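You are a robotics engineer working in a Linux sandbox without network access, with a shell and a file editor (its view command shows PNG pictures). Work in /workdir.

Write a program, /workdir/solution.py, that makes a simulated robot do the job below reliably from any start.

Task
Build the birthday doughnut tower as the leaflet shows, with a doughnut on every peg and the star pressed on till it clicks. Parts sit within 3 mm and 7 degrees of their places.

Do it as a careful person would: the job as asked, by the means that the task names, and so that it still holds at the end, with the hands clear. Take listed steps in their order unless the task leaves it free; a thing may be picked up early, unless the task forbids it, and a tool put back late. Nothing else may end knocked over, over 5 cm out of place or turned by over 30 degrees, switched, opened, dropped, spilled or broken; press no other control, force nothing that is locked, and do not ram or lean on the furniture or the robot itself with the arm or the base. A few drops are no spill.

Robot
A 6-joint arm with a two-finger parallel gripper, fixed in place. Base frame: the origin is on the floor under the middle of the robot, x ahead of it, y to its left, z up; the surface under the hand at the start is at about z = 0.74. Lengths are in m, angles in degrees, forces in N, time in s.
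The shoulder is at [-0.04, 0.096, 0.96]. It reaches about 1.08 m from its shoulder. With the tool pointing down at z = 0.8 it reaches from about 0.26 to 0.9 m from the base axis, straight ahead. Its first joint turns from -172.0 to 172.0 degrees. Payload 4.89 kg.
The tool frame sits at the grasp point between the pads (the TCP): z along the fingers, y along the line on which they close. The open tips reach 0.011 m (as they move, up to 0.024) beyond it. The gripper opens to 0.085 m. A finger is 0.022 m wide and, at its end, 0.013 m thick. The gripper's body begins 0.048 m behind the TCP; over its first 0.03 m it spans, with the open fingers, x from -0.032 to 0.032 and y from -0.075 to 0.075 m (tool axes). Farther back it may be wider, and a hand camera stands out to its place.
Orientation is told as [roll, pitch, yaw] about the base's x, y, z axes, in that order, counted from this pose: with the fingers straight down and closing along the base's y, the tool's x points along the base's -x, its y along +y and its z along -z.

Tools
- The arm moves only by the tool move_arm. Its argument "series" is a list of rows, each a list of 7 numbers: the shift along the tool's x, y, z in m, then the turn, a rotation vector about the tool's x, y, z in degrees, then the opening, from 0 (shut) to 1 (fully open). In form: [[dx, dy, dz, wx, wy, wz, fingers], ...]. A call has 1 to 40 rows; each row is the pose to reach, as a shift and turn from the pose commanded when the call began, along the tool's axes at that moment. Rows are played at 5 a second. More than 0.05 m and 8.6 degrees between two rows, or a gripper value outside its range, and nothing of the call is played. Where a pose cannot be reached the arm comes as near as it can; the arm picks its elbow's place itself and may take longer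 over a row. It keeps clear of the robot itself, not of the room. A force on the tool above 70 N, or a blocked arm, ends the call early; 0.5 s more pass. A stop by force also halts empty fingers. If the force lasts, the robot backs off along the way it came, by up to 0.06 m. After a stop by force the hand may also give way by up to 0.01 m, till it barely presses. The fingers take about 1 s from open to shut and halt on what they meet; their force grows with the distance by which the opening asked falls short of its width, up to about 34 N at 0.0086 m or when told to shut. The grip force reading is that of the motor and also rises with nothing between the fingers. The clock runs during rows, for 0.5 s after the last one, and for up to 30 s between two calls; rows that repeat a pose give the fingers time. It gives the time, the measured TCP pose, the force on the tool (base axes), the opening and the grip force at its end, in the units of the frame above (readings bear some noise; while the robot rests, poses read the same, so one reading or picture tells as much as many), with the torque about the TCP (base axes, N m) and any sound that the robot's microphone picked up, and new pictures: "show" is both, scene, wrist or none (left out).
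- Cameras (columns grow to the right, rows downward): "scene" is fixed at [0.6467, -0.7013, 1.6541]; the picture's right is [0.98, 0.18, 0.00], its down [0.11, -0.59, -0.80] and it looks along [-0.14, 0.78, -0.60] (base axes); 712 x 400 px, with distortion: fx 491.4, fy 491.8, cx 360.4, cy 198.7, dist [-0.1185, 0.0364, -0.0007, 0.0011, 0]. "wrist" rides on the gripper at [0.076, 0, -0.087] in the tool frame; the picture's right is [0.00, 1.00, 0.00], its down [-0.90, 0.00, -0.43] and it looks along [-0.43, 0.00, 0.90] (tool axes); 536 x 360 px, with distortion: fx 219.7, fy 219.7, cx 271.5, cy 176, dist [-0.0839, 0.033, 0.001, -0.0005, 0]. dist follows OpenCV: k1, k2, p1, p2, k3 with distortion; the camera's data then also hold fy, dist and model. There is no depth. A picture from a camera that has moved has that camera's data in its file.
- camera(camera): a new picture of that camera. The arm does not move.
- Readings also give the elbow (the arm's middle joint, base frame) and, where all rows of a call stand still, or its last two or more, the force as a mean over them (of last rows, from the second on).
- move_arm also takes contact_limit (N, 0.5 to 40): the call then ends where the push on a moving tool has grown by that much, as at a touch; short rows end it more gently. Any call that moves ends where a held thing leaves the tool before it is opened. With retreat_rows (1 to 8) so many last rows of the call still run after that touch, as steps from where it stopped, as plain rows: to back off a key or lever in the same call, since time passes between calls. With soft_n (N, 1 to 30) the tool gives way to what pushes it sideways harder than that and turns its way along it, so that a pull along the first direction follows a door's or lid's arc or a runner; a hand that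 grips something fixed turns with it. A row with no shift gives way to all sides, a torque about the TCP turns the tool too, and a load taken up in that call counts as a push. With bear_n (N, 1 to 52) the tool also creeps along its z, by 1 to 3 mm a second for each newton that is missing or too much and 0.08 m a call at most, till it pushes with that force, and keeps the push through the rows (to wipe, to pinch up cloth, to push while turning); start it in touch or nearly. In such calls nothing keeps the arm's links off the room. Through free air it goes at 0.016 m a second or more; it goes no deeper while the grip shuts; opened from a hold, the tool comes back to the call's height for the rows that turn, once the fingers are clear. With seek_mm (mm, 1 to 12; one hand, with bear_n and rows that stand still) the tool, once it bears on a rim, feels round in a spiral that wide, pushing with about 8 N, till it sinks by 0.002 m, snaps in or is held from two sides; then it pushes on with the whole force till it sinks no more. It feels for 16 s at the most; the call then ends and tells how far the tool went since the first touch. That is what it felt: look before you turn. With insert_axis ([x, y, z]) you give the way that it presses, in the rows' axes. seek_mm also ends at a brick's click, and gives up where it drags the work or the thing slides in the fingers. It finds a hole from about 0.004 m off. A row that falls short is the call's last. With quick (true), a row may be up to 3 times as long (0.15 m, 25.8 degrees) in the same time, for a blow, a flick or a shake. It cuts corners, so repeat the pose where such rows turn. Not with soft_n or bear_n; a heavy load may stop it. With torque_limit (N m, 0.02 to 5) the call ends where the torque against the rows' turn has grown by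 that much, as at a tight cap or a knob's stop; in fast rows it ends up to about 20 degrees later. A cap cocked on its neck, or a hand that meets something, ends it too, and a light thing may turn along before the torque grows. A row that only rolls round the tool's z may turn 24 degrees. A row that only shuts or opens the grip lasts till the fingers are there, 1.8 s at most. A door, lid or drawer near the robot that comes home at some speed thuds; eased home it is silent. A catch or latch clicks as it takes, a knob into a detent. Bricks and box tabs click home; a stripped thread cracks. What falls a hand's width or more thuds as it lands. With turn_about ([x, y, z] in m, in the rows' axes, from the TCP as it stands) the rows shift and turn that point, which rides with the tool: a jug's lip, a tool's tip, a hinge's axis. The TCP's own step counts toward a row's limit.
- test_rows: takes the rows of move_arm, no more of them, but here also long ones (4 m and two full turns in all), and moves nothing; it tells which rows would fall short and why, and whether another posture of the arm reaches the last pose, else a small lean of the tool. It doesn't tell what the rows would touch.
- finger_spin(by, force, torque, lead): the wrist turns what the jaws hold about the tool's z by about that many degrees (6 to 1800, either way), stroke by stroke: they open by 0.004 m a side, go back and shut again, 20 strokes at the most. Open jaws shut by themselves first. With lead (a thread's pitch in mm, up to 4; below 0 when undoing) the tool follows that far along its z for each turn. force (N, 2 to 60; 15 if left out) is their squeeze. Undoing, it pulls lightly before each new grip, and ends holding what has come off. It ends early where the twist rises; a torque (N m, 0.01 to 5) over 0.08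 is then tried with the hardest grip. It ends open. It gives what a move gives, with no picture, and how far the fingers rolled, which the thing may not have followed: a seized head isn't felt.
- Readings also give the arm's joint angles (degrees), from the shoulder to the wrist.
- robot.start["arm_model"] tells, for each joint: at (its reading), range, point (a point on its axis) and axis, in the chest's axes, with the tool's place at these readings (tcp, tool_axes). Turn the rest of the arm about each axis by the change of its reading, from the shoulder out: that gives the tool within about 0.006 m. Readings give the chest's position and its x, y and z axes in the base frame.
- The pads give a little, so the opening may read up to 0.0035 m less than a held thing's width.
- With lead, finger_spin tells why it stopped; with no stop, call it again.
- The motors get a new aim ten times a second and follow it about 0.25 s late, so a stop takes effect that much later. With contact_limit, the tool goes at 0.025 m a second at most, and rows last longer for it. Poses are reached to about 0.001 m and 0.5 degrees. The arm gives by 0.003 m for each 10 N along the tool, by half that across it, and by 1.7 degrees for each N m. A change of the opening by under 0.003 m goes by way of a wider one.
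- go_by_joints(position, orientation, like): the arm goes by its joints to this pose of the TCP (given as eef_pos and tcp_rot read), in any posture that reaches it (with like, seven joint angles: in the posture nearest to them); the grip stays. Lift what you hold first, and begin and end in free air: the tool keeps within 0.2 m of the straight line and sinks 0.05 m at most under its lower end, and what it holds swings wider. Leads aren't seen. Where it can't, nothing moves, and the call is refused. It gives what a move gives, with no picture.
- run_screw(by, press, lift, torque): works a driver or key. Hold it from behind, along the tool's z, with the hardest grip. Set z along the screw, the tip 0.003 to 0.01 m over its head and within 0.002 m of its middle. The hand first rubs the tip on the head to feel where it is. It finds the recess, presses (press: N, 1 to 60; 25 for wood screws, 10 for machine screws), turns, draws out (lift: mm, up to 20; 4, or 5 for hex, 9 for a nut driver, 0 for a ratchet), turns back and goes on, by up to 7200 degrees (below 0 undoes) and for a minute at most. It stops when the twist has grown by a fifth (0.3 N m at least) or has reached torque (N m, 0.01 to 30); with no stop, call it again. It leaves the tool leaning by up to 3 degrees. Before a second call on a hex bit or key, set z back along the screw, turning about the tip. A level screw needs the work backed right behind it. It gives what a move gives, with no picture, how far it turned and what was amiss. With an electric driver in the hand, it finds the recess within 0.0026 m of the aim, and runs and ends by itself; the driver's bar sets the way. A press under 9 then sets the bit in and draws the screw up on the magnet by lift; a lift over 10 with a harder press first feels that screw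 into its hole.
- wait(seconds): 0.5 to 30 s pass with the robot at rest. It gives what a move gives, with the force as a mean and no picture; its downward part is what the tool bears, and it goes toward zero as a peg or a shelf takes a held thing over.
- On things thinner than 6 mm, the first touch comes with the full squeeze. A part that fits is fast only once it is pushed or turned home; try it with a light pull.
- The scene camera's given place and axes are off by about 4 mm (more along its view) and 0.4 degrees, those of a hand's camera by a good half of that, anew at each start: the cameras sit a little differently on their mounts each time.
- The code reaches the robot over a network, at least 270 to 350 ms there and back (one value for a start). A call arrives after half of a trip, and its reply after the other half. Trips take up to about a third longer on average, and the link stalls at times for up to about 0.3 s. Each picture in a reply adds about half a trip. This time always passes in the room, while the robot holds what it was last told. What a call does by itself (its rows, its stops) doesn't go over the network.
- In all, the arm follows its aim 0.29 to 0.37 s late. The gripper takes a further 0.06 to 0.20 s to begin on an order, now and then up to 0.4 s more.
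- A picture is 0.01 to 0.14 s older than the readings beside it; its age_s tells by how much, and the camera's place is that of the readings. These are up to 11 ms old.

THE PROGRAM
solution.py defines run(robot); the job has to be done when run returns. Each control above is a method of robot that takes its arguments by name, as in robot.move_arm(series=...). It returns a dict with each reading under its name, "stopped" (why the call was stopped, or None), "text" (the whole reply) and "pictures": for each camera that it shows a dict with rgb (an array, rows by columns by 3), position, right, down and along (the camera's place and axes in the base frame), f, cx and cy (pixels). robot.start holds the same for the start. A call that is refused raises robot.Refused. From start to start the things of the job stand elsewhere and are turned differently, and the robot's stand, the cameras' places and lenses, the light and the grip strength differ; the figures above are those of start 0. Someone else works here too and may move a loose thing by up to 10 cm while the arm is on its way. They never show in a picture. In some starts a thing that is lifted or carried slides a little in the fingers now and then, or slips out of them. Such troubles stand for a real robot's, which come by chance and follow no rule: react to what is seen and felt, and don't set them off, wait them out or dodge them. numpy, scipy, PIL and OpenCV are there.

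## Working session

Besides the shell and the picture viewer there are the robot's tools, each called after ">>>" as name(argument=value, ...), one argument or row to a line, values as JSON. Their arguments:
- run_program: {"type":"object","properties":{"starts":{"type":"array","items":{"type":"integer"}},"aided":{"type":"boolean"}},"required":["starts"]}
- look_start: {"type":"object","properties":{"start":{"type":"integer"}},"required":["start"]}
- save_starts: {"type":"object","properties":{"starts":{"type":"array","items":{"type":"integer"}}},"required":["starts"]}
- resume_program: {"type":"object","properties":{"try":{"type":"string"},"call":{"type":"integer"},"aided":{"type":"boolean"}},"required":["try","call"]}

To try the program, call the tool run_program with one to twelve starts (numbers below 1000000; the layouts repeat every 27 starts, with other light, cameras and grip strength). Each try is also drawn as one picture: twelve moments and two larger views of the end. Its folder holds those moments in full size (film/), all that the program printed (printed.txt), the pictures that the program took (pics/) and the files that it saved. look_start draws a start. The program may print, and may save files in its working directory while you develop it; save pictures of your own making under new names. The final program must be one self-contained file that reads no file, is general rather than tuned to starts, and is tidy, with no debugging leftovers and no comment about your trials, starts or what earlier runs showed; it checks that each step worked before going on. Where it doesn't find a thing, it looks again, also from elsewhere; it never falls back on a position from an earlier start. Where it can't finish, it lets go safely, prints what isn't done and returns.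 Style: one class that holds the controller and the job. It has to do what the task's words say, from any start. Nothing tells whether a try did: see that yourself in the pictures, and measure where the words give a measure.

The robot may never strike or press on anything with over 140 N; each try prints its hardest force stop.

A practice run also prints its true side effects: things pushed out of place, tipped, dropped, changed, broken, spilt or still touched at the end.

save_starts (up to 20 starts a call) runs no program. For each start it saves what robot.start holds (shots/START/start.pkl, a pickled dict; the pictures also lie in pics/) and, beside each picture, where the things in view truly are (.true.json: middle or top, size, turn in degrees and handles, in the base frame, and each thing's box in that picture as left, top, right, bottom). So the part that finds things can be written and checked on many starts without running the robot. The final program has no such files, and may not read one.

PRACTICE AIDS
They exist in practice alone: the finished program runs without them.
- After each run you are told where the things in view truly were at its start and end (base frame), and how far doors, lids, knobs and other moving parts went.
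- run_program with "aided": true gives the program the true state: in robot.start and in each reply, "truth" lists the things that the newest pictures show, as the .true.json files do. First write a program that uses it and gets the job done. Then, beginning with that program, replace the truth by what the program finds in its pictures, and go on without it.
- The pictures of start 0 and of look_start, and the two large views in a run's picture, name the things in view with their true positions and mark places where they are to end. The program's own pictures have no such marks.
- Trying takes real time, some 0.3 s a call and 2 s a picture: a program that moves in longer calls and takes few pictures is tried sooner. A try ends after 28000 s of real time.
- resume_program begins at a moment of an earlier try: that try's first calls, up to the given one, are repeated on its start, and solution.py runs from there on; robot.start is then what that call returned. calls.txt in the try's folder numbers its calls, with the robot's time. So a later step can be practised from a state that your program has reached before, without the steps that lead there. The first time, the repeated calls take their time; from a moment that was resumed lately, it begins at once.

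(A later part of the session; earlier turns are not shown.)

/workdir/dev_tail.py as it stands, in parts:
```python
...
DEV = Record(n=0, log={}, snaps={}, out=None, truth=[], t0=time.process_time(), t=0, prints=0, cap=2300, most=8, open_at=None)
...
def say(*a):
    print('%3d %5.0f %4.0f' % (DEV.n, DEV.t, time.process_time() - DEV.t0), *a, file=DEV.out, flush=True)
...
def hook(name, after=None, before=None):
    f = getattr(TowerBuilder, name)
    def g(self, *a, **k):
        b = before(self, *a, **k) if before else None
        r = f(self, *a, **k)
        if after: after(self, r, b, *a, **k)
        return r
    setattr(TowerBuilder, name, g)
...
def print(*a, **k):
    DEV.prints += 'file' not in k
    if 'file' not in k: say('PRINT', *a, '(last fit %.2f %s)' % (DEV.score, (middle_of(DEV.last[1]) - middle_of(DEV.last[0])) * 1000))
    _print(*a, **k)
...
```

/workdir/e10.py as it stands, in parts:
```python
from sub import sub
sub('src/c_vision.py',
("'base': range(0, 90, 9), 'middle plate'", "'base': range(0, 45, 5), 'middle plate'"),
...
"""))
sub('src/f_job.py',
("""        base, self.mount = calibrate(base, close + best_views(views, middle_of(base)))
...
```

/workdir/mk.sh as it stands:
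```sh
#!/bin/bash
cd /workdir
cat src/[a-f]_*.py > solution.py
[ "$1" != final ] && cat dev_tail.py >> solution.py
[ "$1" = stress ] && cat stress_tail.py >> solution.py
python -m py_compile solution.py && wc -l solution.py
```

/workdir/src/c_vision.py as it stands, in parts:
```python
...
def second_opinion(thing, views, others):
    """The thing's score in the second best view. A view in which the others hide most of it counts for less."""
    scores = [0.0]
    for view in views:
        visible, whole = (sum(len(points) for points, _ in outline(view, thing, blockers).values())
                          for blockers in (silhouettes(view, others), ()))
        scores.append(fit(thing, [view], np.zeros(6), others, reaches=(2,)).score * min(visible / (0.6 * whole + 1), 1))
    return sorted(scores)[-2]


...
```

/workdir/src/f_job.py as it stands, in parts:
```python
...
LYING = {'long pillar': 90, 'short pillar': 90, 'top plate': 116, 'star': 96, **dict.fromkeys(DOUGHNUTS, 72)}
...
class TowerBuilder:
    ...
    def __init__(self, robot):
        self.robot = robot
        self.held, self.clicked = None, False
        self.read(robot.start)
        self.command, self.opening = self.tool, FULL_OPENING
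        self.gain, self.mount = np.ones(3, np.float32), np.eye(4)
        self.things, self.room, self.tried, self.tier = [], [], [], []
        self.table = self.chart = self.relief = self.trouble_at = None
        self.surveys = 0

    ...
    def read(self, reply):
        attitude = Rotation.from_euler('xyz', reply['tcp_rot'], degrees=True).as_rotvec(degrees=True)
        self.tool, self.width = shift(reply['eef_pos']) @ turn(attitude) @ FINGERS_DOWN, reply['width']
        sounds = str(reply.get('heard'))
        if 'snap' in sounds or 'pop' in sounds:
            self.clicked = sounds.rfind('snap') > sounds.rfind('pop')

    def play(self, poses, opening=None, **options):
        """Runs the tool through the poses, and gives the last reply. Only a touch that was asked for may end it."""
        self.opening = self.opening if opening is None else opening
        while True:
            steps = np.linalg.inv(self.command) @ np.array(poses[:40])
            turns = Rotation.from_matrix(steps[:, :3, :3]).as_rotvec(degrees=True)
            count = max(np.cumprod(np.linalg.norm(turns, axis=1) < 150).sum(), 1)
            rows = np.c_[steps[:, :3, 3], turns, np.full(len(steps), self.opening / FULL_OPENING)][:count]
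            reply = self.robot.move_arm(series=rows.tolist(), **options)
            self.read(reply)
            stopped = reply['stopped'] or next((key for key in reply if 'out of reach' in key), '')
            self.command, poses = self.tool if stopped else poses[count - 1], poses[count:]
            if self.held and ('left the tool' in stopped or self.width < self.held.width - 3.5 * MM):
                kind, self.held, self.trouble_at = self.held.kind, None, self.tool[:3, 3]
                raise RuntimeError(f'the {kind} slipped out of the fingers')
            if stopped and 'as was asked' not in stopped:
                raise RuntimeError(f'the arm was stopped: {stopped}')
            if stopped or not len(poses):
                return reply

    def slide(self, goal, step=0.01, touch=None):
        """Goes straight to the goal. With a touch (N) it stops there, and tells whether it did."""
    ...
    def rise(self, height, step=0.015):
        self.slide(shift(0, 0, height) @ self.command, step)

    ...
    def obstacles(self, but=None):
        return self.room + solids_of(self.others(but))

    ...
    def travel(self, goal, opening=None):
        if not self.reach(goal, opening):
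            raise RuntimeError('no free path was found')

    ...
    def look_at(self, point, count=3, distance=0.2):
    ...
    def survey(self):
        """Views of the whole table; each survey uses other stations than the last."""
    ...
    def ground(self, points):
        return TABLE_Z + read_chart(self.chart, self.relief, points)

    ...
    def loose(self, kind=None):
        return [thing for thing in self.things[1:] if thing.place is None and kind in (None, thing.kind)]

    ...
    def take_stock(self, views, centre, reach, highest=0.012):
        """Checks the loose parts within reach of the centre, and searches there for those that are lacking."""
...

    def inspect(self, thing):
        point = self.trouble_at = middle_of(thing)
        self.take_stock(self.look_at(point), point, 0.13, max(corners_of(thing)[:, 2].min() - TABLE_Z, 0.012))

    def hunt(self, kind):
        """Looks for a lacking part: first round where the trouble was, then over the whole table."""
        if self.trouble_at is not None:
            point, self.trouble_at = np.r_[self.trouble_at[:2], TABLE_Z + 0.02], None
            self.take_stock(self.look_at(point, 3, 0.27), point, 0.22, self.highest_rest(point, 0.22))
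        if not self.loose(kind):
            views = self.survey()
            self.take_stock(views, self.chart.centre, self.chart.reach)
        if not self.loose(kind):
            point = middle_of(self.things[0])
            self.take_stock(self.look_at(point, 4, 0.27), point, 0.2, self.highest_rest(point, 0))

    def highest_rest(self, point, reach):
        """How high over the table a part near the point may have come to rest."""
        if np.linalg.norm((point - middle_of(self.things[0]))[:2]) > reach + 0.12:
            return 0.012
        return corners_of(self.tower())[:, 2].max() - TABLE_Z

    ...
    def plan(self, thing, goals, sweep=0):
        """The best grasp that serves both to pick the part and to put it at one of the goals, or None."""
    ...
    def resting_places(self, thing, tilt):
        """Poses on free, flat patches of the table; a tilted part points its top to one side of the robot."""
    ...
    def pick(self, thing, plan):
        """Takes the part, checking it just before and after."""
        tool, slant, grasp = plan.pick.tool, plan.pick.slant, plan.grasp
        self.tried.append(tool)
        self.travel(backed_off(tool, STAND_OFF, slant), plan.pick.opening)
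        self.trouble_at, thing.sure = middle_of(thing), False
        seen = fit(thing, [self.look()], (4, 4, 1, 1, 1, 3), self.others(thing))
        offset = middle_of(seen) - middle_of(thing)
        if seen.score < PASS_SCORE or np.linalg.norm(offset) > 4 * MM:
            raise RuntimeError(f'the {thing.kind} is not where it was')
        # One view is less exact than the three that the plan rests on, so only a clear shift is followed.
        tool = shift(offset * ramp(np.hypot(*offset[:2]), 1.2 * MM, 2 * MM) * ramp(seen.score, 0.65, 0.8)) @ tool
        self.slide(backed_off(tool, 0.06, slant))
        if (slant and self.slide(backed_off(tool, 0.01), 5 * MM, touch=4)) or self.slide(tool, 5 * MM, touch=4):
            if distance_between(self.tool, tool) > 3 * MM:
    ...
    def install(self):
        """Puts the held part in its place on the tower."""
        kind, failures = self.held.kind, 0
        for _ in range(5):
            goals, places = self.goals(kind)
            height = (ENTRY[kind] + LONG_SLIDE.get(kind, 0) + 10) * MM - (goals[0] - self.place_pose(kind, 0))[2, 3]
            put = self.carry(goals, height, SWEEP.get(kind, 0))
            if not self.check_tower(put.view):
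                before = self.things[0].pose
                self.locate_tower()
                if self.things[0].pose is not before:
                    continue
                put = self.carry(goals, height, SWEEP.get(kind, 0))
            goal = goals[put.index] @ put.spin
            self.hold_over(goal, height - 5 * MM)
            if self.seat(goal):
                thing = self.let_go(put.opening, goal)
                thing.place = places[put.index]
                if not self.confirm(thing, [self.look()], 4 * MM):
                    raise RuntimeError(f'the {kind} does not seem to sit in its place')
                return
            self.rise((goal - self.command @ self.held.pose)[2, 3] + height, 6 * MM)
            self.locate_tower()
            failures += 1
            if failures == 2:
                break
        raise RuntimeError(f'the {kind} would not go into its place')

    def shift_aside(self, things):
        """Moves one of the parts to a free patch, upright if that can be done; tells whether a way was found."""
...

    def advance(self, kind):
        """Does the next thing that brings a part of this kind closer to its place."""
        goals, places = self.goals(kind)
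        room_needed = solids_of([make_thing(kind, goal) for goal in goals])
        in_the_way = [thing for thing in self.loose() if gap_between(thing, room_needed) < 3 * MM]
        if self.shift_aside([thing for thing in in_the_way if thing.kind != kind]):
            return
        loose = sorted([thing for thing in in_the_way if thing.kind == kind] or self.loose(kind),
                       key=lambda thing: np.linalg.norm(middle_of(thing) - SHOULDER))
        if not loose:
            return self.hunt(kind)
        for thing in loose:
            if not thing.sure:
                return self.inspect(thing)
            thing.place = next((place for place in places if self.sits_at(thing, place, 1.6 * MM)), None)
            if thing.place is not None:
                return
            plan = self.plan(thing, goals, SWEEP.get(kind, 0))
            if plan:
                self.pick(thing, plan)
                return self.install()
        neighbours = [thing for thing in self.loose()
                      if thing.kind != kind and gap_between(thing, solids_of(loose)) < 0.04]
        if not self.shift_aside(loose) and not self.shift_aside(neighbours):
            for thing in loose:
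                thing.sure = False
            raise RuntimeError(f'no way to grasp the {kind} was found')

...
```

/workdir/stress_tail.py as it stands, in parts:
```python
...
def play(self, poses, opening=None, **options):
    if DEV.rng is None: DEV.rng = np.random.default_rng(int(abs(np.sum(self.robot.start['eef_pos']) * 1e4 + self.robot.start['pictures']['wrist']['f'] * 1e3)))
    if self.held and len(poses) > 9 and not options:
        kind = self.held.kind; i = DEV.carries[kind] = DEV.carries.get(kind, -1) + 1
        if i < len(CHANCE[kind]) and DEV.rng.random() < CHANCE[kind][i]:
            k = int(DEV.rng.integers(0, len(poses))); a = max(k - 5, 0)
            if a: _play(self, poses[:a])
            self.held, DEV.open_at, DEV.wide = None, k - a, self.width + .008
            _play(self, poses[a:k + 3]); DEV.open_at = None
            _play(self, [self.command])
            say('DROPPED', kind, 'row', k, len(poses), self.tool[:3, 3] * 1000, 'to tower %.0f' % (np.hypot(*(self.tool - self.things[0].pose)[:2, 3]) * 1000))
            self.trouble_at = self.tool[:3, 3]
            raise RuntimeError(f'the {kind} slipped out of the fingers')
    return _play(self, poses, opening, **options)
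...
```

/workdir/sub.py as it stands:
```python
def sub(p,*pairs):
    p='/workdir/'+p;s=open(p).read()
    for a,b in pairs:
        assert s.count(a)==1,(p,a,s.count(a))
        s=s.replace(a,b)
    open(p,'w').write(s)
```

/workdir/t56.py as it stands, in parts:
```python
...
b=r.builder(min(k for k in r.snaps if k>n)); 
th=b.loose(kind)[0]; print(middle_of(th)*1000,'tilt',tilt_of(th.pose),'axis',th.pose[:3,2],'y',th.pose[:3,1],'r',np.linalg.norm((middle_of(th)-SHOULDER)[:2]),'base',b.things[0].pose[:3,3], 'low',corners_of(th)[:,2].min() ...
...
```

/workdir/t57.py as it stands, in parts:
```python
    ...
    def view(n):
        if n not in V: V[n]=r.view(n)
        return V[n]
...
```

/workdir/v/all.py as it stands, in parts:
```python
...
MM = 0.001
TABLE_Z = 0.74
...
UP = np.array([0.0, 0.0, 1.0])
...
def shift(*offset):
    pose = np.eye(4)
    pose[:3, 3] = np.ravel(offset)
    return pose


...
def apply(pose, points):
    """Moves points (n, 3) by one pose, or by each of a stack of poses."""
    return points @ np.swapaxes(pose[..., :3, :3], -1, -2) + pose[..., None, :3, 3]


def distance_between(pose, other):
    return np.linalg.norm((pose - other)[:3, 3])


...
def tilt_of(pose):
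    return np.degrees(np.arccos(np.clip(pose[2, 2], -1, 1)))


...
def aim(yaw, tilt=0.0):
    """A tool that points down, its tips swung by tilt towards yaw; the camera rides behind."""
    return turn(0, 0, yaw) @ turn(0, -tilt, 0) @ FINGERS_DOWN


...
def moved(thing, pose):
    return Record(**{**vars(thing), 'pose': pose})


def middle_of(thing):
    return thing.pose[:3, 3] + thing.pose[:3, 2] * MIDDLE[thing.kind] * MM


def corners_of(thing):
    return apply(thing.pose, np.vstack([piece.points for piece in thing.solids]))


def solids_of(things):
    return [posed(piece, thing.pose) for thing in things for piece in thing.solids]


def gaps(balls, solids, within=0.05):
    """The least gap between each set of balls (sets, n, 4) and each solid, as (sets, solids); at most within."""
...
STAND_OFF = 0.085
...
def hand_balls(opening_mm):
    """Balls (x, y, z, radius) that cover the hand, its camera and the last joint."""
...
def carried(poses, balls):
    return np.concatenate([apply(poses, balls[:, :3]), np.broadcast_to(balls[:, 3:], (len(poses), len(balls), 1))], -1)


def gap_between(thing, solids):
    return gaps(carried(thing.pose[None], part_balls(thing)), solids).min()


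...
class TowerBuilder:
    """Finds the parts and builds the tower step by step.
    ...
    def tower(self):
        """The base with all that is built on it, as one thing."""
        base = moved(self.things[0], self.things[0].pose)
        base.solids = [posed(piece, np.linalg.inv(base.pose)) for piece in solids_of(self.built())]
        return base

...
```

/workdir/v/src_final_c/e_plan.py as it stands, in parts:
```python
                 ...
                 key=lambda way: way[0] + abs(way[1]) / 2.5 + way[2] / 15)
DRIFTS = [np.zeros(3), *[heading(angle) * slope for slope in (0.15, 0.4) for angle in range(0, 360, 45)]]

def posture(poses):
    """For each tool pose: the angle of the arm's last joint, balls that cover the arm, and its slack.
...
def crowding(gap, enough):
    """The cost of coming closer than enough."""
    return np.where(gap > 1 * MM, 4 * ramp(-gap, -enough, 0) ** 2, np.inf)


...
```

```bash
cd /workdir && python - <<'E'
from sub import sub
sub('src/c_vision.py',
('''    """The thing's score in the second best view. A view in which the others hide most of it counts for less."""
    scores = [0.0]
''','''    """The thing's score in the second best view. A lone view, or one that shows little of it, counts for less."""
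    scores = []
'''),
("    return sorted(scores)[-2]\n","    return sorted(scores)[-2] if len(scores) > 1 else 0.7 * sum(scores)\n"))
s=open('/workdir/src/f_job.py').read()
sub('src/f_job.py',
("self.relief = self.trouble_at = None","self.relief = self.lost = None"),
('''                kind, self.held, self.trouble_at = self.held.kind, None, self.tool[:3, 3]
                raise RuntimeError(f'the {kind} slipped out of the fingers')
''','''                self.held, self.lost = None, moved(self.held, self.tool @ self.held.pose)
                raise RuntimeError(f'the {self.lost.kind} slipped out of the fingers')
'''),
(s[s.index('    def inspect('):s.index('    def highest_rest')],'''    def inspect(self, thing):
        """Looks closely at a loose part; if it is gone, it counts as lost."""
        point, lacking = middle_of(thing), self.lacking(thing.kind)
        self.take_stock(self.look_at(point), point, 0.13, max(corners_of(thing)[:, 2].min() - TABLE_Z, 0.012))
        if self.lacking(thing.kind) > lacking:
            self.lost = thing

    def hunt(self, kind, *lost_at):
        """Looks for a part till it is clearly seen: where it was lost, round the tower, and over the whole table."""
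        lacking = self.lacking(kind)
        for place, count in (*zip(lost_at, [3]), (middle_of(self.things[0]), 4)):
            point = np.r_[place[:2], TABLE_Z + 0.02]
            with suppress(RuntimeError):
                self.take_stock(self.look_at(point, count, 0.27), point, 0.22, self.highest_rest(point, 0.22))
            if self.lacking(kind) < lacking and all(thing.score > 0.55 for thing in self.loose(kind)):
                return
        self.take_stock(self.survey(), self.chart.centre, self.chart.reach)
        if not self.loose(kind):
            raise RuntimeError(f'the {kind} was not found')

'''),
("        self.trouble_at, thing.sure = middle_of(thing), False\n","        thing.sure = False\n"),
('''        goals, places = self.goals(kind)
        room_needed''','''        if self.lost:
            lost, self.lost = self.lost, None
            return self.hunt(lost.kind, middle_of(lost))
        goals, places = self.goals(kind)
        room_needed'''),
('''        if not self.shift_aside(loose) and not self.shift_aside(neighbours):
''','''        if not (self.shift_aside(loose) or self.shift_aside(neighbours) or any(map(self.push_free, loose))):
'''),
('''    def advance(self, kind):''','''    def push_free(self, thing):
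        """Pushes a part that can't be grasped into the open with shut fingers; tells whether a way was found."""
        push = find_push(thing, self.obstacles(but=thing), self.table, self.ground)
        if push is None:
            return False
        self.travel(shift(0, 0, STAND_OFF) @ push.tool, 5 * MM)
        if not self.slide(push.tool, 5 * MM, touch=4):
            self.slide(shift(push.stroke) @ push.tool, 4 * MM, touch=4)
            thing.pose = shift(self.command[:3, 3] - push.tool[:3, 3] - push.stroke * 0.2) @ thing.pose
            self.slide(shift(-push.stroke * 0.15) @ self.command)
        thing.sure = False
        self.rise(STAND_OFF)
        return True

    def advance(self, kind):'''))
open('/workdir/src/e_plan.py','a').write('''

def find_push(thing, solids, table, ground):
    """The pose of the shut hand behind a part and the level stroke that best gets it into the open, or None."""
    def freedom(offset):
        there = moved(thing, shift(offset + 4 * MM * UP) @ thing.pose)
        inside = apply(np.linalg.inv(table), middle_of(there)[None])[0, 0]
        return min(gap_between(there, solids), 0.03) + 2 * min(inside, 0.05)

    corners, middle, balls, pushes = corners_of(thing), middle_of(thing), hand_balls(5), []
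    aims = np.array([aim(yaw, tilt) for yaw in range(0, 360, 15) for tilt in (0, 15, 30)])
    tips = apply(aims, balls[balls[:, 2] > 0, :3])
    for way in map(heading, range(0, 360, 15)):
        gains = [freedom(way * far) - freedom(0 * way) for far in (0.015, 0.03, 0.05)]
        if min(gains) < -2 * MM or gains[-1] < 3 * MM:
            continue
        stroke, tools = way * 0.06, aims.copy()
        behind = ((corners - middle) @ way).min() - 6 * MM - (tips @ way).max(1)
        tools[:, :3, 3] = middle + behind[:, None] * way - tips.mean(1) * [1, 1, 0] + np.outer(tips.mean(1) @ way, way)
        floor = max(corners[:, 2].min(), ground(middle + np.outer(np.linspace(-1, 1, 20), stroke)).max())
        tools[:, 2, 3] = floor + 4 * MM - tips[..., 2].min(1)
        moves = [*np.linspace(STAND_OFF * UP, 0 * UP, 6), *np.linspace(0 * UP, stroke, 5), stroke + STAND_OFF * UP]
        poses = np.concatenate([shift(move) @ tools for move in moves])
        arm = posture(poses)
        gap = gaps(np.concatenate([carried(poses, balls), arm.balls], 1), solids, 0.01).min(1)
        costs = np.where(arm.slack > 0.1, crowding(gap, 8 * MM), np.inf).reshape(len(moves), -1).max(0) + tools[:, 2, 2]
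        pushes.append(Record(tool=tools[costs.argmin()], stroke=stroke, cost=costs.min() - 100 * gains[-1]))
    return min((push for push in pushes if np.isfinite(push.cost)), key=lambda push: push.cost, default=None)
''')
E
cat >> t56.py <<'E'
t0=time.time(); p=find_push(th,solids,b.table,b.ground); print('push',time.time()-t0,p and (p.tool[:3,3]*1000,180-tilt_of(p.tool),p.stroke*1000,p.cost), 'inside',apply(np.linalg.inv(b.table),middle_of(th)[None]))
if p:
    th.pose=shift(p.stroke*.85)@th.pose
    for name,goals in (('goal',b.goals(kind)[0]),('up',b.resting_places(th,0))):
        p=b.plan(th,goals); print(name,len(goals),p and (p.grasp.cost,p.pick.cost,p.put.cost))
E
python t56.py 023_start3515 493 short_pillar | tail -4; python t56.py 023_start3519 551 star | tail -3
```

```text
lying 6 None
push 1.8623909950256348 (array([491.6 , 243.9 , 768.41]), np.float64(0.0), array([-30.  ,  51.96,   0.  ]), np.float64(-3.2456669231266213)) inside [[0.04 0.79 0.01]]
goal 1 None
up 6 None
push 2.4350109100341797 (array([667.45, 275.61, 769.09]), np.float64(0.0), array([15.53, 57.96,  0.  ]), np.float64(0.5604397437958935)) inside [[0.21 0.63 0.02]]
goal 1 (np.float64(3.5), np.float64(1.9627208169307415), np.float64(4.60914044644459))
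up 6 None
```

```bash
cd /workdir && python - <<'E'
from sub import sub
s=open('/workdir/src/e_plan.py').read()
sub('src/e_plan.py',(s[s.index('def find_push'):],'''def find_push(part, solids, table, ground):
    """The pose of the shut hand behind a part and the level stroke that best gets it into the open, or None."""
    def freedom(offset):
        there = moved(part, shift(offset + 4 * MM * UP) @ part.pose)
        from_edge = apply(np.linalg.inv(table), middle_of(there)[None])[0, 0]
        return min(gap_between(there, solids), 0.04) + 2 * min(from_edge, 0.05)

    def cost_at(tools, among):
        arm = posture(tools)
        gap = gaps(np.concatenate([carried(tools, balls), arm.balls], 1), among, 0.01).min(1)
        return np.where(arm.slack > 0.1, crowding(gap, 6 * MM), np.inf) + tools[:, 2, 2]

    corners, middle, balls, pushes = corners_of(part), middle_of(part), hand_balls(5), []
    aims = np.array([aim(yaw, tilt) for yaw in range(0, 360, 15) for tilt in (0, 15, 30)])
    tips = apply(aims, balls[balls[:, 2] > 0, :3])
    for way in map(heading, range(0, 360, 15)):
        gains = [freedom(way * far) - freedom(0 * way) for far in (0.015, 0.03, PUSH)]
        if min(gains) < -2 * MM or gains[-1] < 3 * MM:
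            continue
        behind = ((corners - middle) @ way).min() - RUN_UP - ((tips - tips.mean(1, keepdims=True)) @ way).max(1)
        stroke, tools = way * (RUN_UP + PUSH), aims.copy()
        floor = max(corners[:, 2].min(), ground(np.linspace(middle - stroke, middle + stroke, 30)).max())
        tools[:, :3, 3] = middle - tips.mean(1) + np.outer(behind, way)
        tools[:, 2, 3] = floor + 4 * MM - tips[..., 2].min(1)
        costs = np.max([cost_at(shift(move) @ tools, among) for share in np.linspace(0, 1, 6) for move, among in (
            (share * STAND_OFF * UP, solids + solids_of([part])), (share * stroke, solids),
            (stroke + share * STAND_OFF * UP, solids))], 0)
        pushes.append(Record(tool=tools[costs.argmin()], way=way, cost=costs.min() - 100 * gains[-1]))
    return min((push for push in pushes if np.isfinite(push.cost)), key=lambda push: push.cost, default=None)
'''),
('''DRIFTS = [''','''# How far a part is pushed, and how far behind it the fingers come down.
PUSH, RUN_UP = 0.05, 6 * MM
DRIFTS = ['''))
sub('src/f_job.py',('''            self.slide(shift(push.stroke) @ push.tool, 4 * MM, touch=4)
            thing.pose = shift(self.command[:3, 3] - push.tool[:3, 3] - push.stroke * 0.2) @ thing.pose
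            self.slide(shift(-push.stroke * 0.15) @ self.command)
''','''            self.slide(shift(push.way * (RUN_UP + PUSH)) @ push.tool, 4 * MM, touch=4)
            self.slide(shift(-push.way * RUN_UP) @ self.command)
            thing.pose = shift((self.command - push.tool)[:3, 3]) @ thing.pose
'''))
s=open('/workdir/t56.py').read()
open('/workdir/t56.py','w').write(s[:s.index('t0=time.time(); p=find')]+'''
for k in range(4):
    t0=time.time(); p=find_push(th,solids,b.table,b.ground); print('push %.1fs'%(time.time()-t0),p and (p.tool[:3,3]*1000,180-tilt_of(p.tool),p.way,p.cost), 'inside',apply(np.linalg.inv(b.table),middle_of(th)[None]))
    if not p: break
    th.pose=shift(p.way*PUSH)@th.pose; ok=False
    for name,goals in (('goal',b.goals(kind)[0]),('up',b.resting_places(th,0)),('lying',b.resting_places(th,LYING.get(kind,0)))):
        p=b.plan(th,goals); print('  ',name,len(goals),p and (p.grasp.cost,p.pick.cost,p.put.cost)); ok|=bool(p)
    if ok: break
''')
E
python t56.py 023_start3515 493 short_pillar | tail -n +18; python t56.py 023_start3519 551 star | tail -n +18
```

```text
goal 1 None
up 6 None
lying 6 None
push 2.8s (array([492.72, 241.97, 768.41]), np.float64(0.0), array([-0.5 ,  0.87,  0.  ]), np.float64(-3.2456669231266213)) inside [[0.04 0.79 0.01]]
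   goal 1 None
   up 6 None
   lying 6 None
push 1.3s (array([472.38, 288.73, 782.64]), np.float64(30.0), array([-0.71,  0.71,  0.  ]), np.float64(-3.3337399041932687)) inside [[0.05 0.84 0.01]]
   goal 1 (np.float64(3.5666666666666664), np.float64(1.0747065446346147), np.float64(1.4100243348165435))
   up 6 (np.float64(3.15), np.float64(0.5965839174572125), np.float64(1.2959908730077248))
   lying 6 (np.float64(3.3166666666666664), np.float64(0.3155841725962888), np.float64(0.2310998047874105))
goal 1 None
up 6 None
lying 6 None
push 3.4s (array([667.45, 275.61, 769.09]), np.float64(0.0), array([0.26, 0.97, 0.  ]), np.float64(0.050183403318794895)) inside [[0.21 0.63 0.02]]
   goal 1 (np.float64(3.5), np.float64(1.9245271230965282), np.float64(4.60914044644459))
   up 6 None
   lying 6 (np.float64(4.05), np.float64(1.3373513220436775), np.float64(0.3802428605486119))
```

```bash
cd /workdir && cat >> dev_tail.py <<'E'
hook('push_free', lambda s, r, b, t: say('  PUSH', r, t.kind, b * 1000, '->', middle_of(t) * 1000, 'tilt %.0f' % tilt_of(t.pose)), lambda s, t: middle_of(t))
hook('hunt', None, lambda s, kind, *at: say('  HUNT', kind, [a * 1000 for a in at]))
E
python - <<'E'
from sub import sub
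sub('stress_tail.py',("            self.held, DEV.open_at, DEV.wide = None, k - a, self.width + .008\n","            part, self.held, DEV.open_at, DEV.wide = self.held, None, k - a, self.width + .008\n"),
("            self.trouble_at = self.tool[:3, 3]\n","            self.lost, DEV.push = moved(part, self.tool @ part.pose), kind if k % 3 == 0 else None\n"))
open('/workdir/stress_tail.py','a').write('''DEV.push, _advance = None, TowerBuilder.advance
def advance(self, kind):
    new = [t for t in self.loose(kind) if t.sure and not self.lost and DEV.push == kind]
    if new:
        DEV.push = None; t = min(new, key=lambda t: distance_between(t.pose, DEV.where))
        if gap_between(t, solids_of([self.tower()])) > 0 and self.push_free(t): return
    if self.lost: DEV.where = self.lost.pose
    return _advance(self, kind)
TowerBuilder.advance = advance
''')
E
./mk.sh stress; awk 'length>120{print FILENAME": "FNR}' src/*.py
```

```text
1843 solution.py
```

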